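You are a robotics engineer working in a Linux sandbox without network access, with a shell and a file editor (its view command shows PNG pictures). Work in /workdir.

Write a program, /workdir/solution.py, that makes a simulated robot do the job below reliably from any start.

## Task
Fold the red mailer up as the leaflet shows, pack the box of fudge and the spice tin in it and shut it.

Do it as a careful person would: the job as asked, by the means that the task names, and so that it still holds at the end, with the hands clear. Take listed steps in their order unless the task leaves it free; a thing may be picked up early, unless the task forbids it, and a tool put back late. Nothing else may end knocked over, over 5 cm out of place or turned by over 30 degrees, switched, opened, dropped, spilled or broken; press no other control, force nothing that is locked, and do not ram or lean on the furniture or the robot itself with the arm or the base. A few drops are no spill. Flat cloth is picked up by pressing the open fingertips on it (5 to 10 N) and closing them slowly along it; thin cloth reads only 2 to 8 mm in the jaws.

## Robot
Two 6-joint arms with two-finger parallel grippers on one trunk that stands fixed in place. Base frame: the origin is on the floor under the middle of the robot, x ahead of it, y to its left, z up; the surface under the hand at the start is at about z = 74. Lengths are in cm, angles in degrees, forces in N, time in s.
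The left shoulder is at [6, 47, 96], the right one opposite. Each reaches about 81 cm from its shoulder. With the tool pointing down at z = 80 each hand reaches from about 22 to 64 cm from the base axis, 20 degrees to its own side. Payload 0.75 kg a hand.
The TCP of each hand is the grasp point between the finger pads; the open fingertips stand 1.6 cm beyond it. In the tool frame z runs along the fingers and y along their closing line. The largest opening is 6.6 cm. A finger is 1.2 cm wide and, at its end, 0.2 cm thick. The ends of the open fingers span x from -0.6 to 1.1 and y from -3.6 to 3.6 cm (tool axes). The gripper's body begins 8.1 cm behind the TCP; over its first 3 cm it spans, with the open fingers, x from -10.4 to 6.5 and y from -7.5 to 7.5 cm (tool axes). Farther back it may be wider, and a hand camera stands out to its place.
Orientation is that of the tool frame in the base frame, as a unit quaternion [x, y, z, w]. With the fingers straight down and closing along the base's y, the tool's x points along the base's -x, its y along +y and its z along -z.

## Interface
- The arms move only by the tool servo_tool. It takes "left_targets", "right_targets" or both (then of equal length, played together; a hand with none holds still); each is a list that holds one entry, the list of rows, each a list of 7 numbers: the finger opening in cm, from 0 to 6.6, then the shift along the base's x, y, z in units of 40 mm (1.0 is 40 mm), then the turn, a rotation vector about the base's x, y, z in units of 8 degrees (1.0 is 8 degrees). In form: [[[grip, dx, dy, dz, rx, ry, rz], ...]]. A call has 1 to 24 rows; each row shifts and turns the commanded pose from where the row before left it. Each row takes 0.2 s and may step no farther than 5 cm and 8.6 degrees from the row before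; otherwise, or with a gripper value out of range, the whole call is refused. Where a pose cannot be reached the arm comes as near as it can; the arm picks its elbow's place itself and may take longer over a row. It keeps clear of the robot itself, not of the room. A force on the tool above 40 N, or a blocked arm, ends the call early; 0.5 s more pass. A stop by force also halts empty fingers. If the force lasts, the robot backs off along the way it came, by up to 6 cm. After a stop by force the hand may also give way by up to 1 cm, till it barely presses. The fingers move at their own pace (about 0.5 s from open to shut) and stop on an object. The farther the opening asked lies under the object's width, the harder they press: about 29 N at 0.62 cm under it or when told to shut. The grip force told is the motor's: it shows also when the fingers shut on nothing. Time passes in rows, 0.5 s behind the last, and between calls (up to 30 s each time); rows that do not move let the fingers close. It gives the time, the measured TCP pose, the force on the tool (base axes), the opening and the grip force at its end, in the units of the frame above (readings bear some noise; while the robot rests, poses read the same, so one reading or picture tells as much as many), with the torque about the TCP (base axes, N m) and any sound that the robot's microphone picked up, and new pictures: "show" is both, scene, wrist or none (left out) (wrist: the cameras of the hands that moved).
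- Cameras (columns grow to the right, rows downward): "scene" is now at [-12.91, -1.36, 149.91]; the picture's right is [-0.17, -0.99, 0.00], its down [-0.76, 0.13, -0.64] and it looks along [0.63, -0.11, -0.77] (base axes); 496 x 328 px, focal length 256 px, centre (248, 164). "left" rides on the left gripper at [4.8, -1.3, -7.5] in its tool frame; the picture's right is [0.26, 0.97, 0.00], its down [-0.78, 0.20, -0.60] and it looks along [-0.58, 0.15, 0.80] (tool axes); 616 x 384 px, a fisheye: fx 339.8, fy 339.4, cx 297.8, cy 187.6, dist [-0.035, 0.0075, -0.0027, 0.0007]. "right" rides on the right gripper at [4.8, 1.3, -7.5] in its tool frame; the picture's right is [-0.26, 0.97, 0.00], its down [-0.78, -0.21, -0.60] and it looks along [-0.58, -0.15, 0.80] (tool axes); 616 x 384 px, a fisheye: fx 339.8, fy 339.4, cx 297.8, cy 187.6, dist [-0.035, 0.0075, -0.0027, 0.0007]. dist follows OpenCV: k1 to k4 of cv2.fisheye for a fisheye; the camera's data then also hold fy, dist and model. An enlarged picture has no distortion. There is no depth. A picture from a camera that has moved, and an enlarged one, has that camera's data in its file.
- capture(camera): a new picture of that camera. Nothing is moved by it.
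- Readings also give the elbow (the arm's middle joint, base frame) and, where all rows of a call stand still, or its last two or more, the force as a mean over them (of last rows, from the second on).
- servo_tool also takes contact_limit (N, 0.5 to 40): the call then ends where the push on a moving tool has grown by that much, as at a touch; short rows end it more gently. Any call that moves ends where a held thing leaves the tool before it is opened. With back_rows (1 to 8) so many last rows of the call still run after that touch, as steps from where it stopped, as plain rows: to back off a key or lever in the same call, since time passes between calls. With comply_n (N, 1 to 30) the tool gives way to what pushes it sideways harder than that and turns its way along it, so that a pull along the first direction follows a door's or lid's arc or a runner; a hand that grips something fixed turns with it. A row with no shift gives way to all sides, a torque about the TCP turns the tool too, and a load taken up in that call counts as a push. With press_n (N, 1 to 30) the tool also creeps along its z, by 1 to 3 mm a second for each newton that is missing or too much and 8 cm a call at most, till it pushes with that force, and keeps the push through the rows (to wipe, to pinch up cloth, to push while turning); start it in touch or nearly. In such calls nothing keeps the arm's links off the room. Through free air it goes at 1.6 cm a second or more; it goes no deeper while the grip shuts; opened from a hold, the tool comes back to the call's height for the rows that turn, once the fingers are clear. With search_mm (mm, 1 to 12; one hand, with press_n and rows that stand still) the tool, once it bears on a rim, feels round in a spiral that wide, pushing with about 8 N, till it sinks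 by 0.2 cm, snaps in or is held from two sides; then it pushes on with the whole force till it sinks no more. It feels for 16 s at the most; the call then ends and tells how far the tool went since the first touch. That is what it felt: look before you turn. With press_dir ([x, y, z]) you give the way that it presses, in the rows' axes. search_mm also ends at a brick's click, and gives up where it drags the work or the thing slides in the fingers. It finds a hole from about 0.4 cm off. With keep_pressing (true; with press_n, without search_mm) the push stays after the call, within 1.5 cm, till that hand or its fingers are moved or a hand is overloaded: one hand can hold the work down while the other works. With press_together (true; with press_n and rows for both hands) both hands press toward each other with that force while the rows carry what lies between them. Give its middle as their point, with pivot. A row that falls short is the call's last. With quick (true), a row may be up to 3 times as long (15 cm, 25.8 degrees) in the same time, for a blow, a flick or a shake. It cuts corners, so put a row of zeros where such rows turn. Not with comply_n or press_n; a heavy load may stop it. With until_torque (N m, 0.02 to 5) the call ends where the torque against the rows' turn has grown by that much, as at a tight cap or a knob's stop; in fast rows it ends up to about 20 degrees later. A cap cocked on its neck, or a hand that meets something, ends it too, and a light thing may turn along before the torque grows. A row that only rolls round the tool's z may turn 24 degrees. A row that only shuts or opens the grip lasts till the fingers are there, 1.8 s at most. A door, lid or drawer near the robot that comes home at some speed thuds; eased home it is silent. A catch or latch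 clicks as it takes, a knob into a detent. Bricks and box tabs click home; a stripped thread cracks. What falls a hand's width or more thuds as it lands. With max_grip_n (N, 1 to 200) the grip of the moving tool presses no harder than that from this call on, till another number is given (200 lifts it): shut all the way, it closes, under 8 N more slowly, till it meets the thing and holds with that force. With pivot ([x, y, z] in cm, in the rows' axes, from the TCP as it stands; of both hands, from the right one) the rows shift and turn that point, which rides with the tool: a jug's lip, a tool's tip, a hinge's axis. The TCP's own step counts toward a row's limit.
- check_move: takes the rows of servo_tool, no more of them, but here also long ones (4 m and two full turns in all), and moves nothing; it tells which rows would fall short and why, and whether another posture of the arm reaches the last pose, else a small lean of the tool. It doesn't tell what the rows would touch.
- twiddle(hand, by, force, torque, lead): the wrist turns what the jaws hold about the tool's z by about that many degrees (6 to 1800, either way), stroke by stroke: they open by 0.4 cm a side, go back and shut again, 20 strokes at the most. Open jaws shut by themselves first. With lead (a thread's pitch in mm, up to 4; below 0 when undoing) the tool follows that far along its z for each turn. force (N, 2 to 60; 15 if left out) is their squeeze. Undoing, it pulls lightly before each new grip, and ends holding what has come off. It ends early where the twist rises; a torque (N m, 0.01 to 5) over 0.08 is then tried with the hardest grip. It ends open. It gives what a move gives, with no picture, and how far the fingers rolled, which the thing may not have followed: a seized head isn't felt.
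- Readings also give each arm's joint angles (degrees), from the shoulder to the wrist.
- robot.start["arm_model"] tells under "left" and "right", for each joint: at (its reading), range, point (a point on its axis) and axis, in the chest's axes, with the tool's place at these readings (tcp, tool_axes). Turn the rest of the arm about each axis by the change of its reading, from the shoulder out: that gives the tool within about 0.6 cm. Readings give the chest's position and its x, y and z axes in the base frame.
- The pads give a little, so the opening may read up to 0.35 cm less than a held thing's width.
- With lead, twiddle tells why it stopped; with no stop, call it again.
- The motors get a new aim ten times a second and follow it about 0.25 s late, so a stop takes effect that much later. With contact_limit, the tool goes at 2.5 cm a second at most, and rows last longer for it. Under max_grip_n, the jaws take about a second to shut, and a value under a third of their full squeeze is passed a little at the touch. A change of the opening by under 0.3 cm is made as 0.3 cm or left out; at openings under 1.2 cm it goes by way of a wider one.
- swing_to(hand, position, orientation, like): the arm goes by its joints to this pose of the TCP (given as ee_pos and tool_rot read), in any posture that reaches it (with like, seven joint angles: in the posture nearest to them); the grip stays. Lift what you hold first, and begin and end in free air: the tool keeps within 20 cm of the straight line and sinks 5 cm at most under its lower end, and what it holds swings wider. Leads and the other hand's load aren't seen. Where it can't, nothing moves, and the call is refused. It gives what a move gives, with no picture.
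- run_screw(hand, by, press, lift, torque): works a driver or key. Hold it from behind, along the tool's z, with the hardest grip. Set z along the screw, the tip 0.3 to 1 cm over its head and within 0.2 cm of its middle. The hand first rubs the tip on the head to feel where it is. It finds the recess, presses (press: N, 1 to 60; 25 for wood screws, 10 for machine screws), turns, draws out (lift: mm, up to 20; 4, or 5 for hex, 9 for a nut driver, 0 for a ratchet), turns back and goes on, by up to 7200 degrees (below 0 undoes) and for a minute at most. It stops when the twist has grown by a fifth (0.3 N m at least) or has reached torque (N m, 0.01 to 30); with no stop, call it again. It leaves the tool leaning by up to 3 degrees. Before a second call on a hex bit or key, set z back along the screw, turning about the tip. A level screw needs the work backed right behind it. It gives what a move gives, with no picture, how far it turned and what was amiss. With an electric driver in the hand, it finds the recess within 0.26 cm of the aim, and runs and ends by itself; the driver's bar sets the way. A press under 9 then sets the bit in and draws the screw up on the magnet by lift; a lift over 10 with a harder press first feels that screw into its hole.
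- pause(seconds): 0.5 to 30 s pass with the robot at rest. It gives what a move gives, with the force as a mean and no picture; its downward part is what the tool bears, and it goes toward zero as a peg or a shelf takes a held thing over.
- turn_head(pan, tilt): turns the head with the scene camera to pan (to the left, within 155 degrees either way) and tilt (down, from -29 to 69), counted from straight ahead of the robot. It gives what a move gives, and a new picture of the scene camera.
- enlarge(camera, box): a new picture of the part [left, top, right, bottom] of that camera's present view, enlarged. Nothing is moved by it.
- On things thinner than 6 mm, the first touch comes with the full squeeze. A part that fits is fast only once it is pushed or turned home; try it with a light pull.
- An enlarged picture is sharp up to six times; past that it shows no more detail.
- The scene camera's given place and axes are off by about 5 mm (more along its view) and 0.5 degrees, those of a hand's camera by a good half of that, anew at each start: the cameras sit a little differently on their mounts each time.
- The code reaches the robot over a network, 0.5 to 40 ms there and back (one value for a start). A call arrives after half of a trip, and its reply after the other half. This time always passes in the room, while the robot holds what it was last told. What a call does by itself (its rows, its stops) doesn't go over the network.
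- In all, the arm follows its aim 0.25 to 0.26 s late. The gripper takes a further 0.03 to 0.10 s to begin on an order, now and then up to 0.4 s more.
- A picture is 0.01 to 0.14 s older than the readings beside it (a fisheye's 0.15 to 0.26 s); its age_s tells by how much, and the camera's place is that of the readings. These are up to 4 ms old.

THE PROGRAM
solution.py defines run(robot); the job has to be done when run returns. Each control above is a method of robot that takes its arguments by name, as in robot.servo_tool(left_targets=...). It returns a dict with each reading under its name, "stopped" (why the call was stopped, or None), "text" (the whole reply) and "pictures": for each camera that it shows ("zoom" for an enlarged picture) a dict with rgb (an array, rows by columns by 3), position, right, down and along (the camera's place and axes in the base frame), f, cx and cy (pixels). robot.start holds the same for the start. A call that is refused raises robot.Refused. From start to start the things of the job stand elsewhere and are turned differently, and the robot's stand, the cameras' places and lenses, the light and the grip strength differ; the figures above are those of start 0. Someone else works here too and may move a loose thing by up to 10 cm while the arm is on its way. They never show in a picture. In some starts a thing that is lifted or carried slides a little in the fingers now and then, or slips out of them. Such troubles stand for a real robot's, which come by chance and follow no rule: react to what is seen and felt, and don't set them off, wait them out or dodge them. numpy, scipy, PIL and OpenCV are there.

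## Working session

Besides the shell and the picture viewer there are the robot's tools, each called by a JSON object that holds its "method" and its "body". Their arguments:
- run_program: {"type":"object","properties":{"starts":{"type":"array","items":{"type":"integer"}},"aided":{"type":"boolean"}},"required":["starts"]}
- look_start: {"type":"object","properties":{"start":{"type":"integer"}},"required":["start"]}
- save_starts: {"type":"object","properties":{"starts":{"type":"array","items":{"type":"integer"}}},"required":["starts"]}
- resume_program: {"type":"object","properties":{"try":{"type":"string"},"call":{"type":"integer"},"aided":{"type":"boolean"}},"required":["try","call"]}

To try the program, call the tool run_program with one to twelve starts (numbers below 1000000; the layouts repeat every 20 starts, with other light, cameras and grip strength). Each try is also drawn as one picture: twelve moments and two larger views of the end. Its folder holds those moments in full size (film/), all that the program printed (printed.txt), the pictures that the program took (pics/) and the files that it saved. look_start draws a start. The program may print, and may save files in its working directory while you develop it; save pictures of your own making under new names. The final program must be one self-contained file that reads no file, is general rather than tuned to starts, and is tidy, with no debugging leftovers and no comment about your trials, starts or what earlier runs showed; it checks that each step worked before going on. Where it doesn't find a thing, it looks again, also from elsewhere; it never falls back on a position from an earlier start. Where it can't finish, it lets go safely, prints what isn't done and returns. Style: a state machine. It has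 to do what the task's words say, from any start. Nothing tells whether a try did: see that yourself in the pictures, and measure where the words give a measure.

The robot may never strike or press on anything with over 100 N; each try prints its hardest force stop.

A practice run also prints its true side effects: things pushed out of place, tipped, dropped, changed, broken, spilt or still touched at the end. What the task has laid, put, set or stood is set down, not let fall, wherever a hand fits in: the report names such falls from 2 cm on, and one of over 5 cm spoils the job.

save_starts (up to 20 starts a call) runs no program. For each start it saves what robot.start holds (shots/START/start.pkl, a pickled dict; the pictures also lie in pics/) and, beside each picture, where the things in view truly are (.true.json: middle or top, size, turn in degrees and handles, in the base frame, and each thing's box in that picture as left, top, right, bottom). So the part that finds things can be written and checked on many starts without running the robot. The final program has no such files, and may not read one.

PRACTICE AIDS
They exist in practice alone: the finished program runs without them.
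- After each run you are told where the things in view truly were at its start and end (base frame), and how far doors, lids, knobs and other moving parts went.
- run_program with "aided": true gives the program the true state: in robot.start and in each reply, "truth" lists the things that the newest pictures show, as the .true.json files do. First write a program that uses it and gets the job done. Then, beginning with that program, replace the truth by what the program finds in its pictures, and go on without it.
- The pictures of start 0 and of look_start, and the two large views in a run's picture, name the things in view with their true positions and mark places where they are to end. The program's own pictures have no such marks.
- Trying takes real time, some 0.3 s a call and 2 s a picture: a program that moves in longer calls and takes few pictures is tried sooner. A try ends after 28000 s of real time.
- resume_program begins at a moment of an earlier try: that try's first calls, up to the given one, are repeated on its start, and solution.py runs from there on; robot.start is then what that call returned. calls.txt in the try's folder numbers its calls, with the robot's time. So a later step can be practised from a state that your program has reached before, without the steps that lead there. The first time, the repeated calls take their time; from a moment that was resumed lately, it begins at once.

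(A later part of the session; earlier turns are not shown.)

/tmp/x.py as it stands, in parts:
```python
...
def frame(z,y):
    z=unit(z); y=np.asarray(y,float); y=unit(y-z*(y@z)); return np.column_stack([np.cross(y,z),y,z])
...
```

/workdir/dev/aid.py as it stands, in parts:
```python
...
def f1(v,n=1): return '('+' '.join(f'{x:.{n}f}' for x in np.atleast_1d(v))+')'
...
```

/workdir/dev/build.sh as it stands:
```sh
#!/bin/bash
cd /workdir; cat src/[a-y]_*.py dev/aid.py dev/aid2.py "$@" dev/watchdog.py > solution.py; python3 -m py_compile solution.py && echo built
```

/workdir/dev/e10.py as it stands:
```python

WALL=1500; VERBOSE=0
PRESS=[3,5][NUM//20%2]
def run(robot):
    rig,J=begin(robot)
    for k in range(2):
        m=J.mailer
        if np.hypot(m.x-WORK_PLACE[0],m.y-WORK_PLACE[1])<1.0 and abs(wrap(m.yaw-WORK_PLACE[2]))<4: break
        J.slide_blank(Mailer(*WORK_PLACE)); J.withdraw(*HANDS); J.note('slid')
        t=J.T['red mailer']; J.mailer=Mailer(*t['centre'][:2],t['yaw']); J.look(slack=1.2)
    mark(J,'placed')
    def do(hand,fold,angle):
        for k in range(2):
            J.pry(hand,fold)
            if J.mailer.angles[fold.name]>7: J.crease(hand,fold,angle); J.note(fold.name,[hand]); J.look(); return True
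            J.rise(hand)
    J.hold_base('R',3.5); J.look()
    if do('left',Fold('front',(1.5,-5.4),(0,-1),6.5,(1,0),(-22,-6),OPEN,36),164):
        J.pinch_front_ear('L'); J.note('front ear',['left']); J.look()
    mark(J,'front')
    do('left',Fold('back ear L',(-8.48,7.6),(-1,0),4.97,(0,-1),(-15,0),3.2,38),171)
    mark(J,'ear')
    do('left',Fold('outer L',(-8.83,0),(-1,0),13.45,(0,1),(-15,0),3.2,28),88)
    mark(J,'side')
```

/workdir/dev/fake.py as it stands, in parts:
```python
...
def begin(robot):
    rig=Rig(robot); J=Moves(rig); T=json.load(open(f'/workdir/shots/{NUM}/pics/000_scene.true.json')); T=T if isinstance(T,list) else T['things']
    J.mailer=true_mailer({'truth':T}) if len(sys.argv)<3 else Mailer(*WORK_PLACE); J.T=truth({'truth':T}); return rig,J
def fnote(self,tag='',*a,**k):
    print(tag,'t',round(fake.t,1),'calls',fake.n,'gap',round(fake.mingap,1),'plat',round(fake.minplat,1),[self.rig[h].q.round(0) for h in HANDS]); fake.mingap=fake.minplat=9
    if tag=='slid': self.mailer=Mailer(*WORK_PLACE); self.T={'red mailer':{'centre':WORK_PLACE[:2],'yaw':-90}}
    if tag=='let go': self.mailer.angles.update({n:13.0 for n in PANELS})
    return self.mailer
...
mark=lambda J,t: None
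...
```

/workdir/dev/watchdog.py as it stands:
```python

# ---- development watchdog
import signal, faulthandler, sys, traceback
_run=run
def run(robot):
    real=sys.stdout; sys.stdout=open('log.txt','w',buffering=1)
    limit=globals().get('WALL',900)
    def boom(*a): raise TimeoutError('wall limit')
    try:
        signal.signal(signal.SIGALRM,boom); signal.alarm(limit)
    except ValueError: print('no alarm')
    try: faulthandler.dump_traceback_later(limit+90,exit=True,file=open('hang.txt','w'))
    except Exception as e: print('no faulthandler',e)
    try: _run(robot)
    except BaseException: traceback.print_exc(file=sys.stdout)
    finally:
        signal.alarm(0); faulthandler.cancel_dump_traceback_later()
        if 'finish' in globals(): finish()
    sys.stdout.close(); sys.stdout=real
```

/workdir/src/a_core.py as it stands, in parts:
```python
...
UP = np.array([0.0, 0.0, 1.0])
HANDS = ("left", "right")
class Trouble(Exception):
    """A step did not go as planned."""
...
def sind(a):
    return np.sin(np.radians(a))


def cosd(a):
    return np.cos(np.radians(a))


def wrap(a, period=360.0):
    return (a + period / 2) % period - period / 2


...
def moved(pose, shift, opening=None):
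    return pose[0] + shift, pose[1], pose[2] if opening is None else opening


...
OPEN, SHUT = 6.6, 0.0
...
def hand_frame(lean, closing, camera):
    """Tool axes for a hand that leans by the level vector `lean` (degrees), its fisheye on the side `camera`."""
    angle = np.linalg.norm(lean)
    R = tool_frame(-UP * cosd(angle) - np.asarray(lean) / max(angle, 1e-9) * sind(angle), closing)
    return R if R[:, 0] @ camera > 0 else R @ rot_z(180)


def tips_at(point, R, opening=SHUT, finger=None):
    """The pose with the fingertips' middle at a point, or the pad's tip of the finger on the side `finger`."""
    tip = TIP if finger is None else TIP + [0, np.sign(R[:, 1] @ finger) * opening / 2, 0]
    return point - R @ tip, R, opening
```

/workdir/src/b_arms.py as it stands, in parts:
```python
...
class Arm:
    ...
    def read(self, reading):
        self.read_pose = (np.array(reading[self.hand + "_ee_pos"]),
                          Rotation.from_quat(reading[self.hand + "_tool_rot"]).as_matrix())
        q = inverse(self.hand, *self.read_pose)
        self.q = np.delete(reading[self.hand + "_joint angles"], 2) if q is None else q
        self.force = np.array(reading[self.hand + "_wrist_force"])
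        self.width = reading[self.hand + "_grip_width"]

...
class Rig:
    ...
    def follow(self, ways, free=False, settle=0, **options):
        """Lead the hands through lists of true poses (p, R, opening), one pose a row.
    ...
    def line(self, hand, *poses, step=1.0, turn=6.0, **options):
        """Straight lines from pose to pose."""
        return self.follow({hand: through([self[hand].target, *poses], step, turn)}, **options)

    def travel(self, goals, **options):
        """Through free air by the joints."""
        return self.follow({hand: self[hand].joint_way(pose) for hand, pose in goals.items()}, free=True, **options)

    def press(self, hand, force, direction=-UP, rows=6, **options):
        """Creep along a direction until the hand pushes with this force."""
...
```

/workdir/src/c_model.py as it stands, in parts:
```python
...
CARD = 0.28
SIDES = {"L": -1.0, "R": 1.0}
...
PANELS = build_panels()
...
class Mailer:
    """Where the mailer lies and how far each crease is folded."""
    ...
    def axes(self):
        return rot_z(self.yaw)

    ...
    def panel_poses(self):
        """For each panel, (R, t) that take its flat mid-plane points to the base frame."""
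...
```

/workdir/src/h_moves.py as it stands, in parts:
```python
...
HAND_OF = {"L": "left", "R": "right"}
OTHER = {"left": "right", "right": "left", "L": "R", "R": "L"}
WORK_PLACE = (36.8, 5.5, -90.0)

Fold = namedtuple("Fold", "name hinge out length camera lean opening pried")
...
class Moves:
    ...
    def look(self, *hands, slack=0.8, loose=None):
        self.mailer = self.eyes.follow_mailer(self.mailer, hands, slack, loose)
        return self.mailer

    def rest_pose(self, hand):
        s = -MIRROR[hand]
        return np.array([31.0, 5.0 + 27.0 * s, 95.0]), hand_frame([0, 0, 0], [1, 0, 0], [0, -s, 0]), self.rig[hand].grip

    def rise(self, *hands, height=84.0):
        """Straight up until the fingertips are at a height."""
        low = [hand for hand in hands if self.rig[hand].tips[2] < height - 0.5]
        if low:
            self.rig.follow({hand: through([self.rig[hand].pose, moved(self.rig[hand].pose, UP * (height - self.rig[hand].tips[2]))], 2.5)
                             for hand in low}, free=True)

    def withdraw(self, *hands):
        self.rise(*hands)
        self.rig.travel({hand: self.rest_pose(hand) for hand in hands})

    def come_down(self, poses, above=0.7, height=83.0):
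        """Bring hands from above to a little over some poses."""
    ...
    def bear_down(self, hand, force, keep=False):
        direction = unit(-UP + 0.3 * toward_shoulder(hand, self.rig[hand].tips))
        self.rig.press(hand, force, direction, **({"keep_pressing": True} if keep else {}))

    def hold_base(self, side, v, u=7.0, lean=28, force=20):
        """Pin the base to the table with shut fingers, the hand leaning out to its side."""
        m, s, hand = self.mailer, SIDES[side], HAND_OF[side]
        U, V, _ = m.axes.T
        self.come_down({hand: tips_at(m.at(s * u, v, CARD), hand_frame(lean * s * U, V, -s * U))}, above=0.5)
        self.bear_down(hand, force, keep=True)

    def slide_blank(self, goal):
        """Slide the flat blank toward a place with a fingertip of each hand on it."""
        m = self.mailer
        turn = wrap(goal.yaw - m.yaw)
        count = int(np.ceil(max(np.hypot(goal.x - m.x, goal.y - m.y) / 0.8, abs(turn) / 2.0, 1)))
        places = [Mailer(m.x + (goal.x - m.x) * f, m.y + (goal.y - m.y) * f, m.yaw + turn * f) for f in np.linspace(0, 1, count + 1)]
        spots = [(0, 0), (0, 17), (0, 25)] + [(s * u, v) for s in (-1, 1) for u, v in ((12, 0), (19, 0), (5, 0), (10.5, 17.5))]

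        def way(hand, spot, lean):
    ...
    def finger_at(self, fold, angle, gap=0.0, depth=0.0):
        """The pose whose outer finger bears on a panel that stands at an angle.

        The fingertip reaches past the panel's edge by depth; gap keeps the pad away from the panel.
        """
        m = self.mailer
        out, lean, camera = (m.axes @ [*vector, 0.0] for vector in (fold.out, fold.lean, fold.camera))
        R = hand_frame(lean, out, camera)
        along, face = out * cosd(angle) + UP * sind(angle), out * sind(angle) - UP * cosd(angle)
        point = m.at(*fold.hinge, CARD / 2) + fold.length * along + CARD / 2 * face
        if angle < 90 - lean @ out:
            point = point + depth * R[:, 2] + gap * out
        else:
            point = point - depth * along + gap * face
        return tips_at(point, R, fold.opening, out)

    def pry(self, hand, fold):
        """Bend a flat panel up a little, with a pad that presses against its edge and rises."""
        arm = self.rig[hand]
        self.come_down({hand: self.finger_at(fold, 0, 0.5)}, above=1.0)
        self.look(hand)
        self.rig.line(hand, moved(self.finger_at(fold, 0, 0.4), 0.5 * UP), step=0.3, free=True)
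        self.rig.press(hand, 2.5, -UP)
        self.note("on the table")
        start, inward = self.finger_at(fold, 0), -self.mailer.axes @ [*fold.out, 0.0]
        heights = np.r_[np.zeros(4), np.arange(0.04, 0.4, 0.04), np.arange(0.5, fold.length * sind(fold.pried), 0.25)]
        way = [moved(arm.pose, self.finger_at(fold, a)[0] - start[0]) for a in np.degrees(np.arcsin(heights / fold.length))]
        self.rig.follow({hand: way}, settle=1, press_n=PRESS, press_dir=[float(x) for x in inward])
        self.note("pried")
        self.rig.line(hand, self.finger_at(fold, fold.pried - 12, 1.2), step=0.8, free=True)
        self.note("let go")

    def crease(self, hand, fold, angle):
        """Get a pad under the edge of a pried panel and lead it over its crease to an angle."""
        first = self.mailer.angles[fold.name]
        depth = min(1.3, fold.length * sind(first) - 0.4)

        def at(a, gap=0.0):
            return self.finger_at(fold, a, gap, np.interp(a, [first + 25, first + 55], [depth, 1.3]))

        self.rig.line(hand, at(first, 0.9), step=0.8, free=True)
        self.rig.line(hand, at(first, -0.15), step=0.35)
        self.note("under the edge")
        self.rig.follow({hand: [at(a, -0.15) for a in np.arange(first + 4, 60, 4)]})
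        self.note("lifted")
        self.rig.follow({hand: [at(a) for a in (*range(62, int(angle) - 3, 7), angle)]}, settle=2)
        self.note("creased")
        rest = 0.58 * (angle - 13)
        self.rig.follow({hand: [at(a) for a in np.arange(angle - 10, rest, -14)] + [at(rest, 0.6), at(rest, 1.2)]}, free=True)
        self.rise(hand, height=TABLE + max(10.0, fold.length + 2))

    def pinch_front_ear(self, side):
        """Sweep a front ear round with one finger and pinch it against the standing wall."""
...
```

```bash
cd /workdir && sed -i "s/13.45,(0,1),(-15,0)/13.45,(0,-1),(-15,0)/" dev/e10.py && dev/build.sh dev/e10.py && python3 dev/fake.py 13 | cut -c1-150 | tail -7
```

```text
built
on the table t 100.6 calls 46 gap 9 plat 9 [array([ 25.,  25., 122.,  29.,  29.,   1.]), array([ 46.,  46.,  83.,  35.,  35., 109.])]
pried t 109.4 calls 48 gap 9 plat 9 [array([ 29.,  17., 119.,  21.,  39.,  13.]), array([ 46.,  46.,  83.,  35.,  35., 109.])]
let go t 111.1 calls 49 gap 9 plat 9 [array([ 25.,  19., 122.,  24.,  35.,   5.]), array([ 46.,  46.,  83.,  35.,  35., 109.])]
under the edge t 113.7 calls 51 gap 9 plat 9 [array([ 27.,  23., 121.,  26.,  32.,   6.]), array([ 46.,  46.,  83.,  35.,  35., 109.])]
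lifted t 116.6 calls 52 gap 9 plat 9 [array([ 35.,  16., 111.,  17.,  46.,  24.]), array([ 46.,  46.,  83.,  35.,  35., 109.])]
creased t 118.7 calls 53 gap 9 plat 9 [array([ 42.,  20., 100.,  14.,  51.,  34.]), array([ 46.,  46.,  83.,  35.,  35., 109.])]
outer L t 121.7 calls 55 gap 9 plat 9 [array([ 30.,   7., 112.,  16.,  54.,  21.]), array([ 46.,  46.,  83.,  35.,  35., 109.])]
```

{"method": "run_program", "body": {"starts": [13,20], "aided": true}}

```text
start 13: the program ran to its end; ended at 175 s after 120 calls; force stops 0; side effects: gift mailer is still touched; picture: runs/018_start13/film.png
truly, at the start (base frame, cm): red mailer middle [33.2, 8.8, 74.1], turned -50.0 degrees; box of fudge middle [48.3, -19.3, 74.9], turned 10.0 degrees; red mailer inside top [33.5, 9.1, 74.3], turned -50.0 degrees; spice tin middle [59.1, -10.1, 74.9], turned -24.0 degrees; red mailer left back ear middle [32.8, 22.6, 74.1], turned to 0.0 degrees (shut 90.0, open 0.0); red mailer back wall middle [39.9, 14.4, 74.1], turned to -0.0 degrees (shut 90.0, open 0.0); red mailer left lid wing middle [40.0, 27.5, 74.1], turned to 0.0 degrees (shut 90.0, open 0.0); red mailer lid middle [46.4, 19.8, 74.1], turned to -0.0 degrees (shut 90.0, open 0.0); red mailer left outer wall middle [25.5, 18.2, 74.1], turned to -0.0 degrees (shut 90.0, open 0.0); red mailer right front ear middle [33.5, -5.0, 74.1], turned to -0.0 degrees (shut 90.0, open 0.0); red mailer left wall top middle [23.2, 20.9, 74.1], turned to 0.0 degrees (shut 90.0, open 0.0); red mailer tuck flap middle [52.6, 24.9, 74.1], turned to -0.0 degrees (shut 90.0, open 0.0); red mailer left inner wall middle [20.9, 23.6, 74.1], turned to 0.0 degrees (shut 90.0, open 0.0); red mailer right back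 ear middle [46.7, 5.9, 74.1], turned to 0.0 degrees (shut 90.0, open 0.0); red mailer right wall top middle [43.2, -3.2, 74.1], turned to 0.0 degrees (shut 90.0, open 0.0); red mailer right inner wall middle [45.4, -6.0, 74.1], turned to 0.0 degrees (shut 90.0, open 0.0)
truly, at the end (base frame, cm): red mailer middle [37.7, 5.9, 74.1], turned -91.0 degrees; box of fudge middle [48.3, -19.3, 74.9], turned 10.0 degrees; red mailer inside top [38.1, 5.8, 74.3], turned -91.0 degrees; spice tin middle [59.1, -10.1, 74.9], turned -24.0 degrees; red mailer right back ear middle [46.0, -5.2, 74.2], turned to 0.0 degrees (shut 90.0, open 0.0); red mailer right outer wall middle [37.5, -6.2, 74.2], turned to 0.0 degrees (shut 90.0, open 0.0); red mailer right wall top middle [37.4, -9.8, 74.2], turned to -0.0 degrees (shut 90.0, open 0.0); red mailer back wall middle [46.4, 5.6, 74.1], turned to 0.0 degrees (shut 90.0, open 0.0); red mailer left inner wall middle [38.2, 25.1, 74.2], turned to 0.0 degrees (shut 90.0, open 0.0); red mailer right inner wall middle [37.3, -13.3, 74.2], turned to 0.0 degrees (shut 90.0, open 0.0); red mailer right front ear middle [29.0, -4.8, 74.2], turned to 0.0 degrees (shut 90.0, open 0.0); red mailer left wall top middle [38.1, 21.5, 74.2], turned to -0.1 degrees (shut 90.0, open 0.0); red mailer right lid wing middle [54.6, -4.7, 74.2], turned to 0.0 degrees (shut 90.0, open 0.0); red mailer front wall middle [29.1, 6.1, 74.2], turned to -0.0 degrees (shut 90.0, open 0.0); red mailer left outer wall middle [38.0, 18.0, 74.2], turned to 0.0 degrees (shut 90.0, open 0.0); red mailer lid middle [54.9, 5.4, 74.1], turned to -0.0 degrees (shut 90.0, open 0.0)
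truly, parts that move: red mailer left back ear turns from 90 (shut) to 0 (open) degrees: 0 at the start, 0 to 172 on the way, 91.4 at the end; red mailer back wall turns from 90 (shut) to 0 (open) degrees: -0 at the start, -0 to -0 on the way, 0 at the end; red mailer left lid wing turns from 90 (shut) to 0 (open) degrees: 0 at the start, 0 to 0 on the way, 0 at the end; red mailer lid turns from 90 (shut) to 0 (open) degrees: -0 at the start, -0 to -0 on the way, -0 at the end; red mailer left outer wall turns from 90 (shut) to 0 (open) degrees: -0 at the start, -0 to -0 on the way, 0 at the end; red mailer right front ear turns from 90 (shut) to 0 (open) degrees: -0 at the start, -0 to -0 on the way, 0 at the end; red mailer left wall top turns from 90 (shut) to 0 (open) degrees: 0 at the start, -0.1 to 0 on the way, -0.1 at the end; red mailer tuck flap turns from 90 (shut) to 0 (open) degrees: -0 at the start, -0 to -0 on the way, 0 at the end

start 20: the program ran to its end; ended at 178 s after 125 calls; force stops 0; side effects: gift mailer is still touched; picture: runs/018_start20/film.png
truly, at the start (base frame, cm): red mailer middle [37.1, 13.8, 74.1], turned -60.0 degrees; box of fudge middle [46.4, -17.6, 74.9], turned 20.0 degrees; red mailer inside top [37.4, 14.0, 74.3], turned -60.0 degrees; spice tin middle [61.3, -19.2, 74.9], turned -130.0 degrees; red mailer front wall middle [29.6, 9.5, 74.1], turned to 0.0 degrees (shut 90.0, open 0.0); red mailer left front ear middle [24.3, 19.0, 74.1], turned to -0.0 degrees (shut 90.0, open 0.0); red mailer left outer wall middle [31.0, 24.3, 74.1], turned to -0.0 degrees (shut 90.0, open 0.0); red mailer left wall top middle [29.3, 27.4, 74.1], turned to 0.0 degrees (shut 90.0, open 0.0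); red mailer back wall middle [44.6, 18.1, 74.1], turned to -0.0 degrees (shut 90.0, open 0.0); red mailer left back ear middle [39.0, 27.4, 74.1], turned to 0.0 degrees (shut 90.0, open 0.0); red mailer left inner wall middle [27.5, 30.4, 74.1], turned to 0.0 degrees (shut 90.0, open 0.0); red mailer right front ear middle [35.1, 0.1, 74.1], turned to -0.0 degrees (shut 90.0, open 0.0); red mailer right outer wall middle [43.1, 3.3, 74.1], turned to -0.0 degrees (shut 90.0, open 0.0); red mailer right back ear middle [49.9, 8.6, 74.1], turned to 0.0 degrees (shut 90.0, open 0.0); red mailer right wall top middle [44.9, 0.2, 74.1], turned to 0.0 degrees (shut 90.0, open 0.0); red mailer lid middle [51.9, 22.3, 74.1], turned to -0.0 degrees (shut 90.0, open 0.0)
truly, at the end (base frame, cm): red mailer middle [37.4, 6.9, 74.1], turned -95.0 degrees; box of fudge middle [46.4, -17.6, 74.9], turned 20.0 degrees; red mailer inside top [37.8, 6.9, 74.3], turned -95.0 degrees; spice tin middle [61.3, -19.2, 74.9], turned -130.0 degrees; red mailer right back ear middle [44.9, -4.7, 74.2], turned to 0.0 degrees (shut 90.0, open 0.0); red mailer right outer wall middle [36.4, -5.2, 74.2], turned to 0.0 degrees (shut 90.0, open 0.0); red mailer right wall top middle [36.1, -8.7, 74.2], turned to -0.1 degrees (shut 90.0, open 0.0); red mailer back wall middle [46.0, 6.1, 74.2], turned to 0.0 degrees (shut 90.0, open 0.0); red mailer left inner wall middle [39.0, 25.9, 74.9], turned to 0.4 degrees (shut 90.0, open 0.0); red mailer right inner wall middle [35.8, -12.3, 74.2], turned to 0.1 degrees (shut 90.0, open 0.0); red mailer left wall top middle [38.7, 22.5, 74.2], turned to 11.3 degrees (shut 90.0, open 0.0); red mailer right front ear middle [28.0, -3.2, 74.2], turned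 to 0.0 degrees (shut 90.0, open 0.0); red mailer right lid wing middle [53.6, -4.6, 74.2], turned to 0.0 degrees (shut 90.0, open 0.0); red mailer left outer wall middle [38.4, 18.9, 74.1], turned to -0.0 degrees (shut 90.0, open 0.0); red mailer front wall middle [28.8, 7.6, 74.2], turned to 0.0 degrees (shut 90.0, open 0.0); red mailer lid middle [54.5, 5.4, 74.2], turned to -0.0 degrees (shut 90.0, open 0.0)
truly, parts that move: red mailer front wall turns from 90 (shut) to 0 (open) degrees: 0 at the start, 0 to 0 on the way, 0 at the end; red mailer left front ear turns from 90 (shut) to 0 (open) degrees: -0 at the start, -0 to -0 on the way, 0 at the end; red mailer left outer wall turns from 90 (shut) to 0 (open) degrees: -0 at the start, -0 to 12.5 on the way, -0 at the end; red mailer left wall top turns from 90 (shut) to 0 (open) degrees: 0 at the start, -0.2 to 31.4 on the way, 11.3 at the end; red mailer back wall turns from 90 (shut) to 0 (open) degrees: -0 at the start, -0 to -0 on the way, 0 at the end; red mailer left back ear turns from 90 (shut) to 0 (open) degrees: 0 at the start, 0 to 172 on the way, 91.6 at the end; red mailer left inner wall turns from 90 (shut) to 0 (open) degrees: 0 at the start, -0.8 to 14.7 on the way, 0.4 at the end; red mailer right front ear turns from 90 (shut) to 0 (open) degrees: -0 at the start, -0 to -0 on the way, 0 at the end
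```

```bash
cd /workdir && for s in 13 20; do cat runs/018_start$s/log.txt | cut -c1-220; done
```

```text
calibrated [(array([ 0.23,  0.38,  0.1 , -2.69,  3.12, -0.53]), array([ 0.25, -0.26,  0.13])), (array([ 1.36,  0.35, -0.51, -3.2 ,  0.62, -3.67]), array([-0.3 ,  0.34, -0.14]))] 32.63567028217575 9.137349929382532 -50.15
sliding t=28.3 | l (54.49 16.57 0.24) e(0.00 0.00 0.00) F(-8 6 10) g0.00 | r (38.12 -12.90 0.32) e(0.00 0.00 0.00) F(6 3 12) g0.00 || M=(37.3, 5.7, 74.2, -83.0, 0)
sliding t=29.9 | l (54.23 15.60 0.25) e(0.00 0.00 0.00) F(-5 5 10) g0.00 | r (36.57 -13.36 0.31) e(0.00 0.00 0.00) F(7 5 10) g0.00 || M=(36.7, 5.4, 74.2, -85.0, 0)
sliding t=31.0
sliding t=32.2
slid t=39.5 | l (31.06 31.63 20.05) e(0.00 0.00 0.00) F(4 -2 1) g0.00 | r (30.87 -21.71 19.78) e(0.00 0.00 0.00) F(2 2 0) g0.00
   look () -> 36.10 5.68 -84.6 moved -0.60 0.28 0.4 n=[320] {} true [36.7, 5.4, 74.2] -85.0
sliding t=51.2 | l (36.23 24.46 0.32) e(0.00 0.00 0.00) F(-9 4 15) g0.00 | r (37.11 -13.50 0.31) e(0.00 0.00 0.00) F(6 2 9) g0.00 || M=(36.9, 5.2, 74.2, -88.0, 0)
sliding t=52.6 | l (36.94 24.56 0.31) e(0.00 0.00 0.00) F(-6 2 14) g0.00 | r (36.94 -13.51 0.29) e(0.00 0.00 0.00) F(2 -0 10) g0.00 || M=(37.1, 5.3, 74.2, -89.0, 0)
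slid t=59.9 | l (31.00 31.67 19.73) e(0.00 0.00 0.00) F(4 -1 -1) g0.00 | r (31.05 -21.67 19.70) e(0.00 0.00 0.00) F(3 3 -1) g0.00 || M=(37.1, 5.2, 74.2, -89.0, 0)
   look () -> 36.51 5.54 -88.8 moved -0.59 0.34 0.2 n=[322] {} true [37.1, 5.2, 74.2] -89.0
#### MARK placed t 61.0 call 37
   look () -> 36.67 5.83 -89.0 moved 0.17 0.29 -0.1 n=[272] {} true [37.2, 5.5, 74.1] -89.0
   look ('left',) -> 36.69 5.84 -88.9 moved 0.02 0.00 0.0 n=[221, 31] [-0.1  -0.01  0.03  0.06  0.01  0.19] {} true [37.3, 5.5, 74.1] -89.0
on the table t=74.1 | l (27.84 4.31 0.62) e(0.00 0.00 0.00) F(-3 6 6) g6.59 | r (40.71 -0.60 0.51) e(0.04 0.04 -0.02) F(-4 -7 23) g0.00 || M=(37.3, 5.6, 74.2, -89.0, 0)
pried t=81.2 | l (34.02 4.34 4.18) e(0.00 0.00 0.00) F(-2 0 -2) g6.56 || M=(37.5, 5.7, 74.1, -90.0, 0)
let go t=83.8 | l (27.33 4.37 2.76) e(0.00 0.00 0.00) F(2 -3 -2) g6.56
   look ('left',) -> 36.88 6.00 -89.7 moved 0.19 0.16 -0.8 n=[219, 31] [ 0.01  0.   -0.   -0.01 -0.   -0.02] {} true [37.5, 5.7, 74.1] -90.0
on the table t=91.2 | l (27.89 4.71 0.60) e(0.00 0.00 0.00) F(-3 3 13) g6.59
pried t=98.1 | l (34.90 4.48 4.67) e(0.00 0.00 0.00) F(-1 2 -0) g6.56
let go t=101.1 | l (27.37 4.73 2.33) e(0.00 0.00 0.00) F(1 -2 -2) g6.56 | r (40.81 -0.53 0.51) e(0.13 0.11 -0.03) F(-3 -4 22) g0.00
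#### MARK front t 103.7 call 68
   look ('left',) -> 36.90 6.03 -89.7 moved 0.01 0.03 0.0 n=[248, 62] [ 0.03 -0.04  0.19 -0.04 -0.12  0.1 ] {} true [37.5, 5.7, 74.1] -90.0
on the table t=112.1 | l (44.38 18.35 0.66) e(0.00 0.00 0.00) F(-2 2 8) g3.17
pried t=118.4 | l (44.42 16.59 3.34) e(0.00 0.00 0.00) F(0 -0 -2) g3.16 || M=(37.7, 5.8, 74.1, -91.0, 0) | back ear L 7.6
let go t=119.8 | l (44.50 18.59 2.60) e(0.00 0.00 0.00) F(3 -2 -2) g3.16
under the edge t=122.7 | l (44.38 17.81 0.79) e(-0.05 0.07 -0.03) F(-3 2 0) g3.16
lifted t=126.1 | l (44.48 15.44 3.55) e(0.02 0.25 -0.06) F(-3 4 1) g3.18 | back ear L 55.5
creased t=130.7 | l (44.58 9.41 1.43) e(0.10 0.02 0.16) F(-4 5 4) g3.18 | back ear L 172.0
back ear L t=134.2 | l (44.46 14.51 10.02) e(0.00 0.00 0.00) F(-0 0 -2) g3.16 | back ear L 91.4
   look () -> 37.15 6.15 -91.2 moved 0.25 0.12 -1.5 n=[271] {} true [37.7, 5.8, 74.1] -91.0
#### MARK ear t 135.4 call 93
   look ('left',) -> 37.16 6.15 -91.2 moved 0.01 0.00 0.0 n=[274, 16] [ 0.02  0.1   0.02  0.01 -0.    0.01] {} true [37.7, 5.8, 74.1] -91.0
on the table t=141.9 | l (37.63 27.23 0.71) e(0.00 0.00 0.00) F(-7 5 10) g3.20
pried t=150.9 | l (37.64 21.60 6.61) e(0.00 0.00 0.00) F(-0 1 -2) g3.16
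let go t=153.5 | l (37.60 27.52 4.06) e(0.00 0.00 0.00) F(1 -0 1) g3.16
   look ('left',) -> 37.18 6.17 -91.2 moved 0.02 0.02 0.0 n=[274, 16] [-0.06  0.04 -0.06  0.01  0.01  0.  ] {} true [37.7, 5.8, 74.1] -91.0
on the table t=160.8 | l (37.67 27.27 0.66) e(0.00 0.00 0.00) F(-8 4 8) g3.18
pried t=169.8 | l (37.67 21.56 6.58) e(0.00 0.00 0.00) F(-1 1 -2) g3.16 || M=(37.7, 5.9, 74.1, -91.0, 0)
let go t=172.4 | l (37.55 27.45 4.09) e(0.00 0.00 0.00) F(1 -1 2) g3.16
#### MARK side t 174.9 call 120
calibrated [(array([-0.28, -0.19,  0.38,  2.48, -2.69,  1.59]), array([-0.04, -0.01,  0.04])), (array([-0.34, -0.18,  0.23, -0.7 ,  0.88,  1.73]), array([ 0.09, -0.05, -0.07]))] 37.48033357102709 13.164078701394331 -60.6
sliding t=31.8 | l (37.40 23.97 0.37) e(0.00 0.00 0.00) F(-8 7 15) g0.00 | r (37.62 -12.89 0.51) e(0.00 0.00 0.00) F(7 4 12) g0.00 || M=(36.2, 7.2, 74.2, -80.0, 0)
sliding t=33.1 | l (37.18 23.98 0.40) e(0.00 0.00 0.00) F(4 -4 5) g0.00 | r (36.70 -13.48 0.50) e(0.00 0.00 0.00) F(8 6 10) g0.00 || M=(35.9, 7.0, 74.2, -81.0, 0)
sliding t=34.4 | l (37.10 24.16 0.37) e(0.00 0.00 0.00) F(3 -7 7) g0.00
sliding t=35.6 | l (36.95 24.45 0.35) e(0.00 0.00 0.00) F(2 -5 7) g0.00 | r (36.52 -13.70 0.49) e(0.00 0.00 0.00) F(7 10 12) g0.00
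slid t=42.7 | l (30.75 31.81 19.58) e(0.00 0.00 0.00) F(2 -2 -1) g0.00 | r (31.06 -21.75 19.54) e(0.00 0.00 0.00) F(2 2 -1) g0.00 || M=(35.8, 7.0, 74.2, -81.0, 0)
   look () -> 36.12 6.44 -81.3 moved 0.32 -0.56 -0.3 n=[320] {} true [35.8, 7.0, 74.2] -81.0
sliding t=54.7 | l (36.83 24.32 0.34) e(0.00 0.00 0.00) F(-7 4 9) g0.00 | r (37.29 -13.38 0.35) e(0.00 0.00 0.00) F(6 3 9) g0.00 || M=(36.3, 6.1, 74.2, -87.0, 0)
sliding t=55.9 | l (37.07 24.18 0.35) e(0.00 0.00 0.00) F(-1 -3 8) g0.00 | r (36.52 -13.60 0.35) e(0.00 0.00 0.00) F(4 3 12) g0.00 || M=(36.1, 5.9, 74.2, -89.0, 0)
sliding t=57.0 || M=(36.0, 5.9, 74.2, -89.0, 0)
sliding t=58.1
slid t=65.3 | l (30.97 31.57 19.60) e(0.00 0.00 0.00) F(3 -1 -0) g0.00 | r (30.92 -21.66 19.65) e(0.00 0.00 0.00) F(2 2 0) g0.00 || M=(36.0, 6.0, 74.2, -89.0, 0)
   look () -> 36.37 5.42 -89.3 moved 0.37 -0.58 -0.3 n=[321] {} true [36.0, 6.0, 74.2] -89.0
#### MARK placed t 66.4 call 42
   look () -> 36.64 5.78 -89.4 moved 0.27 0.37 -0.1 n=[274] {} true [36.3, 6.4, 74.1] -89.0
   look ('left',) -> 36.64 5.82 -89.4 moved 0.00 0.03 0.0 n=[222, 31] [ 0.15 -0.02 -0.05 -0.01 -0.02 -0.03] {} true [36.3, 6.4, 74.1] -89.0
on the table t=79.3 | l (27.59 4.33 0.61) e(0.00 0.00 0.00) F(-1 4 8) g6.60 | r (40.55 -1.16 0.46) e(0.03 0.02 -0.01) F(-4 -4 22) g0.00 || M=(36.3, 6.4, 74.1, -89.0, 0)
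pried t=86.2 | l (35.49 4.11 4.84) e(0.00 0.00 0.00) F(-2 1 -1) g6.60 | r (40.72 -1.03 0.49) e(0.18 0.13 0.01) F(-1 -1 22) g0.00 || M=(37.1, 6.8, 74.1, -93.0, 0)
let go t=89.1 | l (27.22 4.46 2.45) e(0.00 0.00 0.00) F(2 -3 -2) g6.60
   look ('left',) -> 37.45 6.24 -94.0 moved 0.80 0.43 -4.6 n=[214, 31] [-0.03  0.    0.01  0.01  0.    0.04] {} true [37.1, 6.8, 74.1] -93.0
on the table t=97.1 | l (28.25 5.60 0.60) e(0.00 0.00 0.00) F(0 -0 6) g6.56
pried t=103.9 | l (37.19 4.40 5.93) e(0.00 0.00 0.00) F(-2 2 0) g6.60
let go t=107.3 | l (27.56 5.98 1.11) e(0.00 0.00 0.00) F(2 -2 -2) g6.60
#### MARK front t 109.8 call 73
   look ('left',) -> 37.47 6.25 -94.0 moved 0.03 0.00 -0.1 n=[247, 65] [-0.21  0.08  0.26 -0.01 -0.02  0.19] {} true [37.1, 6.8, 74.1] -93.0
on the table t=118.0 | l (45.92 18.07 0.74) e(0.00 0.00 0.00) F(-4 5 5) g3.23
pried t=124.3 | l (46.15 16.63 3.63) e(0.00 0.00 0.00) F(-1 8 1) g3.33 || M=(37.2, 6.9, 74.1, -94.0, 0) | back ear L 35.4
let go t=125.7 | l (45.37 17.54 2.40) e(0.00 0.00 0.00) F(4 -2 -2) g3.20 | back ear L 13.2
under the edge t=128.3 | l (45.81 17.29 0.74) e(-0.04 0.13 -0.10) F(-4 3 2) g3.20
lifted t=131.2 | l (45.71 15.25 3.16) e(0.01 0.24 -0.43) F(-1 4 0) g3.23 | back ear L 52.1
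creased t=135.8 | l (45.44 8.99 1.56) e(0.14 -0.03 0.29) F(-6 7 5) g3.23 | back ear L 172.0
back ear L t=139.2 | l (45.70 14.10 10.13) e(0.00 0.00 0.00) F(1 -0 -2) g3.20 | back ear L 91.7
   look () -> 37.56 6.30 -94.5 moved 0.09 0.06 -0.5 n=[264] {} true [37.2, 6.9, 74.1] -94.0
#### MARK ear t 140.3 call 98
   look ('left',) -> 37.57 6.31 -94.5 moved 0.01 0.00 -0.0 n=[271, 17] [-0.07 -0.05 -0.06  0.    0.01  0.  ] {} true [37.2, 6.9, 74.1] -94.0
on the table t=146.8 | l (38.99 27.39 0.62) e(0.00 0.00 0.00) F(0 1 8) g3.20
pried t=155.6 | l (39.03 24.52 7.12) e(0.00 0.00 0.00) F(-1 3 -1) g3.23 || M=(37.4, 6.9, 74.1, -95.0, 0) | inner L 14.7 | outer L 10.4 | top L 24.0
let go t=157.6 | l (39.06 27.36 4.10) e(0.00 0.00 0.00) F(1 0 2) g3.20 | inner L -0.8 | outer L 0.0 | top L 6.0
   look ('left',) -> 37.72 6.31 -95.5 moved 0.15 0.01 -0.9 n=[274, 18] [-0.05 -0.01  0.1   0.   -0.   -0.02] {} true [37.4, 6.9, 74.1] -95.0
on the table t=164.9 | l (39.73 27.34 0.76) e(0.00 0.00 0.00) F(-4 4 4) g3.20
pried t=173.8 | l (39.47 23.55 7.11) e(0.00 0.00 0.00) F(1 1 -1) g3.23 | inner L 13.7 | outer L 12.5 | top L 31.4
let go t=175.9 | l (39.49 27.44 4.08) e(0.00 0.00 0.00) F(0 0 2) g3.20 | inner L 0.4 | outer L -0.0 | top L 11.3
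#### MARK side t 178.4 call 125
```

```bash
cd /workdir && python3 - <<'E'
s=open('src/h_moves.py').read()
a=s.index("    def hold_base"); b=s.index("    def slide_blank")
s=s[:a]+'''    def frame(self, lean, closing, camera):
        """Tool axes from level vectors in the mailer's axes."""
        return hand_frame(*(self.mailer.axes @ [*vector, 0.0] for vector in (lean, closing, camera)))

    def hold_base(self, hand, spot, R):
        """Pin the base to the table with shut fingers."""
        self.come_down({hand: tips_at(self.mailer.at(*spot, CARD), R)}, above=0.5)
        self.bear_down(hand, HOLD, keep=True)

'''+s[b:]
s=s.replace('''        out, lean, camera = (m.axes @ [*vector, 0.0] for vector in (fold.out, fold.lean, fold.camera))
        R = hand_frame(lean, out, camera)
''','''        out, R = m.axes @ [*fold.out, 0.0], self.frame(fold.lean, fold.out, fold.camera)
''').replace("if angle < 90 - lean @ out:","if angle < 90 - np.dot(fold.lean, fold.out):")
s=s.replace('''        first = self.mailer.angles[fold.name]
''','''        first = self.edge_angle(fold)
''')
s=s.replace('''    def pry(self''','''    def edge_angle(self, fold):
        """How steeply the line from a crease to the free edge beyond it rises."""
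        R, t = self.mailer.panel_poses()[fold.name]
        edge = R @ [*(np.array(fold.hinge) + fold.length * np.array(fold.out)), 0.0] + t - self.mailer.at(*fold.hinge, CARD / 2)
        return np.degrees(np.arctan2(edge[2], edge @ self.mailer.axes @ [*fold.out, 0.0]))

    def pry(self''')
s=s.replace('WORK_PLACE = (36.8, 5.5, -90.0)','WORK_PLACE = (36.8, 5.5, -90.0)\nHOLD = 25')
s+='''
    def raise_back_wall(self, side, angle):
        """Pinch a standing back ear lightly, so that it can turn between the pads, and lead the wall up with it."""
        s, hand = SIDES[side], HAND_OF[side]

        def at(a, opening=SHUT):
            R = self.frame((0, np.interp(a, [0, 87], [8, -25])), (1, 0), (0, 1))
            pivot = self.mailer.at(s * 8.48, 5.4 + 3.0 * cosd(a) - 3.0 * sind(a), CARD / 2 + 3.0 * sind(a) + 3.0 * cosd(a))
            return tips_at(pivot + 0.9 * R[:, 2], R, opening)

        self.come_down({hand: at(0, 2.6)}, above=0.0)
        self.rig.follow({hand: [at(0)]}, settle=6, max_grip_n=8)
        self.note("ear pinched")
        for first, last in ((0, 30), (30, 60), (60, angle)):
            self.rig.follow({hand: [at(a) for a in np.linspace(first, last, 8)[1:]]})
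            self.note("back wall")

    def clamp_ears(self, side):
        """Pinch the ears of one side with the fingertips pressed on the base: that holds the mailer and its back wall."""
        s, hand = SIDES[side], HAND_OF[side]
        R = self.frame((0, -18), (1, 0), (0, 1))

        def at(height, opening):
            return tips_at(self.mailer.at(s * 8.48, 1.5, height), R, opening)

        self.come_down({hand: moved(at(2.6, 2.6), -0.5 * s * self.mailer.axes[:, 0])}, above=0.0)
        self.rig.line(hand, at(2.0, 1.2), at(0.9, 1.2), step=0.4, free=True)
        self.note("straddling")
        self.rig.press(hand, 6, -UP)
        self.rig[hand].grip = SHUT
        self.rig.press(hand, 18, -UP, rows=10, keep_pressing=True, max_grip_n=200)

    def roll_side(self, side):
        """Push a side wall upright and roll its inner wall over the ears, then pinch the two together."""
        s, hand = SIDES[side], HAND_OF[side]
        out = s * self.mailer.axes[:, 0]

        def at(a, bend, lean, opening=None, gap=0.0):
            joints = ((6.5, a), (0.69, a + bend / 2), (4.5, a + bend), (CARD / 2 + gap, a + bend - 90))
            r, z = sum(length * np.array([cosd(angle), sind(angle)]) for length, angle in joints)
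            point = self.mailer.at(s * (8.83 + r), -0.5, CARD / 2 + z)
            opening = opening or (0.35 - r) / cosd(lean)
            return tips_at(point, self.frame((s * lean, -8), (1, 0), (0, 1)), opening, -out)

        angles = self.mailer.angles
        first, bent = angles["outer " + side], angles["top " + side] + angles["inner " + side]
        start = at(first, bent, LEAN, OPEN, 3.2)
        self.come_down({hand: moved(start, 1.5 * out)}, above=0.0, height=88.0)
        self.rig.line(hand, start, free=True)
        self.note("behind the side wall")
        self.rig.follow({hand: [at(a, bent, LEAN, OPEN, np.interp(a, [first, 90], [2.0, 0.3])) for a in np.arange(first, 91, 4)]})
        self.note("upright")
        for lo, hi in ((bent + 5, 50), (50, 95)):
            self.rig.follow({hand: [at(91, bend, LEAN, OPEN, 0.2) for bend in np.arange(lo, hi, 7)]})
            self.note("over")
        for lo, hi in ((97, 135), (139, 175)):
            self.rig.follow({hand: [at(91, bend, np.interp(bend, [110, 165], [LEAN, 0])) for bend in np.arange(lo, hi, 6)]})
            self.note("down")
        R = self.frame((0, -8), (1, 0), (0, 1))
        self.rig.line(hand, tips_at(self.mailer.at(s * 8.48, -0.5, 1.6), R, 1.5), step=0.4)
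        self.note("deep")
        self.rig.follow({hand: [moved(self.rig[hand].target, 0, SHUT)]}, settle=5, max_grip_n=200)
        self.note("rolled", [hand])
'''
open('src/h_moves.py','w').write(s)
E
cat > dev/e10.py <<'E'

WALL=2500; VERBOSE=0
PRESS=5; LEAN=18
def place(J):
    for k in range(3):
        m=J.mailer
        if np.hypot(m.x-WORK_PLACE[0],m.y-WORK_PLACE[1])<1.0 and abs(wrap(m.yaw-WORK_PLACE[2]))<4: break
        J.slide_blank(Mailer(*WORK_PLACE)); J.withdraw(*HANDS); J.note('slid')
        t=J.T['red mailer']; J.mailer=Mailer(*t['centre'][:2],t['yaw']); J.look(slack=1.2)
def do(J,hand,fold,angle,second=None):
    for k in range(3):
        J.pry(hand,fold); J.note('',[hand])
        if fold.length*sind(J.edge_angle(fold))>0.6: J.crease(hand,second or fold,angle); J.note(fold.name,[hand]); J.look(); return True
        J.rise(hand)
    raise Trouble('no pry')
def front(J):
    J.hold_base('right',(4.5,3.3),J.frame((28,0),(0,1),(-1,0))); J.look()
    f=Fold('front',(3.5,-5.4),(0,-1),6.5,(1,0),(-8,-6),OPEN,36)
    do(J,'left',f,164,f._replace(hinge=(-3.0,-5.4),lean=(-15,-6)))
def ears(J,side):
    s=SIDES[side]; hand=HAND_OF[side]
    J.pinch_front_ear(side); J.note('front ear',[hand]); J.look()
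    do(J,hand,Fold('back ear '+side,(s*8.48,7.4),(s,0),4.97,(0,-1),(15*s,0),3.2,38),171)
def sidewall(J,side):
    s=SIDES[side]; do(J,HAND_OF[side],Fold('inner '+side,(s*8.83,0),(s,0),13.45,(0,-1),(15*s,0),3.2,28),88)
def swap(J,*a):
    J.withdraw(*HANDS); J.hold_base(*a); J.look()
def back(J):
    J.rise('left',height=90); J.rig.travel({'left':J.rest_pose('left')}); J.withdraw('right')
    J.hold_base('left',(-5,-2),J.frame((-12,0),(1,0),(0,1))); J.look()
    J.raise_back_wall('R',87); J.rise('left'); J.note('let go of base')
    J.clamp_ears('L'); J.note('clamped',['left'])
def roll1(J):
    J.rig.follow({'right':[moved(J.rig['right'].target,0,2.0)]},settle=3); J.rise('right',height=88); J.note('released')
    J.roll_side('R')
STEPS=[('placed',place),('front',front),('ears L',lambda J:ears(J,'L')),
  ('ears R',lambda J:(swap(J,'left',(-4.5,3.3),J.frame((-28,0),(0,1),(1,0))),ears(J,'R'))),('side R',lambda J:sidewall(J,'R')),
  ('side L',lambda J:(swap(J,'right',(2,0),J.frame((0,0),(1,0),(0,1))),sidewall(J,'L'))),('back',back),('roll R',roll1)]
def run(robot):
    rig,J=begin(robot)
    for k in range(getattr(J,'done',0),len(STEPS)):
        STEPS[k][1](J); J.done=k+1; mark(J,STEPS[k][0])
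E
python3 - <<'E'
s=open('/workdir/dev/fake.py').read()
s=s.replace("    if tag=='let go': self.mailer.angles.update({n:13.0 for n in PANELS})","""    if tag=='let go': self.mailer.angles.update({n:13.0 for n in ('front','back ear L','back ear R','top L','top R')})
    if tag.startswith('inner'): self.mailer.angles['outer'+tag[-2:]]=44.0""")
s=s.replace("[self.rig[h].q.round(0) for h in HANDS]","*[f1(self.rig[h].q,0) for h in HANDS]")
open('/workdir/dev/fake.py','w').write(s)
E
dev/build.sh dev/e10.py && python3 dev/fake.py 13 2>&1 | grep -v -e '^ t ' -e '^let go t' -e ^lifted -e ^under| cut -c1-150
```

```text
built
sliding t 12.5 calls 5 gap 7.5 plat 1.0 (44 35 101 -0 44 0) (47 39 93 -0 48 -0)
slid t 18.9 calls 7 gap 9 plat 9 (31 -9 121 -0 67 121) (45 3 108 0 69 135)
on the table t 31.6 calls 14 gap 2.0 plat 2.1 (65 39 92 -3 39 158) (48 49 78 32 36 114)
pried t 38.4 calls 16 gap 1.4 plat 2.6 (63 36 89 -2 45 154) (48 49 78 32 36 114)
creased t 50.9 calls 21 gap 2.6 plat 5.6 (46 37 95 11 34 129) (48 49 78 32 36 114)
front t 54.1 calls 23 gap 2.6 plat 7.4 (53 21 104 7 40 139) (48 49 78 32 36 114)
pinched t 62.9 calls 27 gap 4.2 plat 3.3 (54 32 99 -0 50 144) (48 49 78 32 36 114)
front ear t 66.7 calls 29 gap 4.2 plat 7.0 (48 18 107 -0 55 138) (48 49 78 32 36 114)
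on the table t 74.7 calls 33 gap 9 plat 9 (32 38 95 20 40 17) (48 49 78 32 36 114)
pried t 80.9 calls 35 gap 9 plat 9 (34 36 92 18 45 22) (48 49 78 32 36 114)
creased t 92.4 calls 40 gap 2.0 plat 9 (40 45 79 16 47 31) (48 49 78 32 36 114)
back ear L t 95.8 calls 42 gap 2.0 plat 9 (36 31 86 15 55 28) (48 49 78 32 36 114)
pinched t 115.7 calls 51 gap 4.2 plat 3.3 (38 38 100 45 31 91) (61 47 69 0 64 151)
front ear t 119.5 calls 53 gap 4.2 plat 7.0 (38 38 100 45 31 91) (57 32 82 0 65 147)
on the table t 127.5 calls 57 gap 9 plat 9 (38 38 100 45 31 91) (42 48 74 15 48 33)
pried t 133.7 calls 59 gap 9 plat 9 (38 38 100 45 31 91) (44 48 69 13 54 36)
creased t 145.2 calls 64 gap 2.0 plat 9 (38 38 100 45 31 91) (49 62 44 11 63 44)
back ear R t 148.6 calls 66 gap 2.0 plat 9 (38 38 100 45 31 91) (45 46 60 12 65 41)
on the table t 154.8 calls 70 gap 9 plat 9 (38 38 100 45 31 91) (40 32 108 22 32 22)
pried t 163.6 calls 72 gap 9 plat 9 (38 38 100 45 31 91) (42 26 103 17 42 31)
creased t 173.7 calls 77 gap 9 plat 9 (38 38 100 45 31 91) (52 34 76 11 59 47)
inner R t 176.7 calls 79 gap 9 plat 9 (38 38 100 45 31 91) (43 18 96 13 56 36)
on the table t 202.1 calls 89 gap 9 plat 7.5 (25 25 122 29 29 1) (59 65 39 -0 76 -121)
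pried t 210.9 calls 91 gap 9 plat 7.5 (29 17 119 21 39 13) (59 65 39 -0 76 -121)
creased t 221.0 calls 96 gap 1.2 plat 7.5 (42 20 100 14 51 34) (59 65 39 -0 76 -121)
inner L t 224.0 calls 98 gap 1.2 plat 7.5 (30 7 112 16 54 21) (59 65 39 -0 76 -121)
Traceback (most recent call last):
  File "/workdir/dev/fake.py", line 40, in <module>
    run(fake)
    ~~~^^^^^^
  File "<string>", line 1144, in run
  File "<string>", line 1133, in back
  File "<string>", line 980, in raise_back_wall
  File "<string>", line 837, in come_down
  File "<string>", line 313, in joint_way
  File "<string>", line 300, in solve
Trouble: the right hand cannot reach [45.  -3.  84.6]
```

```bash
cd /workdir && python3 - <<'E'
s=open('dev/e10.py').read()
a=s.index("def back(J)"); b=s.index("STEPS=")
s=s[:a]+'''def back(J):
    J.raise_back_wall('L',87); J.rise('right'); J.note('let go of base')
    J.clamp_ears('R'); J.note('clamped',['right'])
def roll(J,side):
    h=HAND_OF[side]
    J.rig.follow({h:[moved(J.rig[h].target,0,2.0)]},settle=3); J.rise(h,height=88); J.note('released')
    J.roll_side(side)
def roll2(J):
    J.rig.press('left',16,-UP,rows=12,keep_pressing=True); J.note('held'); roll(J,'R')
'''+s[b:]
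s=s.replace("swap(J,'right',(2,0),J.frame((0,0),(1,0),(0,1)))","swap(J,'right',(5,-1.5),J.frame((12,-6),(1,0),(0,1)))").replace("('roll R',roll1)]","('roll L',lambda J:roll(J,'L')),('roll R',roll2)]")
open('dev/e10.py','w').write(s)
E
dev/build.sh dev/e10.py && python3 dev/fake.py 13 2>&1 | grep -v -e '^ t ' -e '^let go t' -e ^lifted -e ^under| cut -c1-150 | tail -n +21
```

```text
built
creased t 173.7 calls 77 gap 9 plat 9 (38 38 100 45 31 91) (52 34 76 11 59 47)
inner R t 176.7 calls 79 gap 9 plat 9 (38 38 100 45 31 91) (43 18 96 13 56 36)
on the table t 202.1 calls 89 gap 9 plat 4.5 (25 25 122 29 29 1) (58 46 78 2 42 -124)
pried t 210.9 calls 91 gap 9 plat 4.5 (29 17 119 21 39 13) (58 46 78 2 42 -124)
creased t 221.0 calls 96 gap 5.9 plat 4.5 (42 20 100 14 51 34) (58 46 78 2 42 -124)
inner L t 224.0 calls 98 gap 5.9 plat 4.5 (30 7 112 16 54 21) (58 46 78 2 42 -124)
ear pinched t 234.2 calls 102 gap 6.2 plat 4.5 (38 49 68 5 70 -144) (58 46 78 2 42 -124)
back wall t 236.3 calls 103 gap 4.3 plat 4.5 (43 39 84 -3 54 -136) (58 46 78 2 42 -124)
back wall t 238.4 calls 104 gap 0.9 plat 4.5 (48 33 97 -17 41 -120) (58 46 78 2 42 -124)
back wall t 240.5 calls 105 gap 0.7 plat 4.5 (54 32 106 -39 33 -95) (58 46 78 2 42 -124)
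let go of base t 242.0 calls 106 gap 0.7 plat 4.5 (54 32 106 -39 33 -95) (58 37 75 2 54 -123)
straddling t 246.7 calls 109 gap 1.5 plat 5.0 (54 32 106 -39 33 -95) (60 47 77 -21 49 -107)
clamped t 250.9 calls 111 gap 2.0 plat 5.0 (54 32 106 -39 33 -95) (60 48 77 -21 48 -107)
released t 254.1 calls 113 gap 2.0 plat 5.0 (54 18 102 -27 48 -110) (60 48 77 -21 48 -107)
Traceback (most recent call last):
  File "/workdir/dev/fake.py", line 40, in <module>
    run(fake)
    ~~~^^^^^^
  File "<string>", line 1145, in run
  File "<string>", line 1141, in <lambda>
  File "<string>", line 1136, in roll
  File "<string>", line 1017, in roll_side
  File "<string>", line 837, in come_down
  File "<string>", line 313, in joint_way
  File "<string>", line 300, in solve
Trouble: the left hand cannot reach [36.  29.8 89.5]
```

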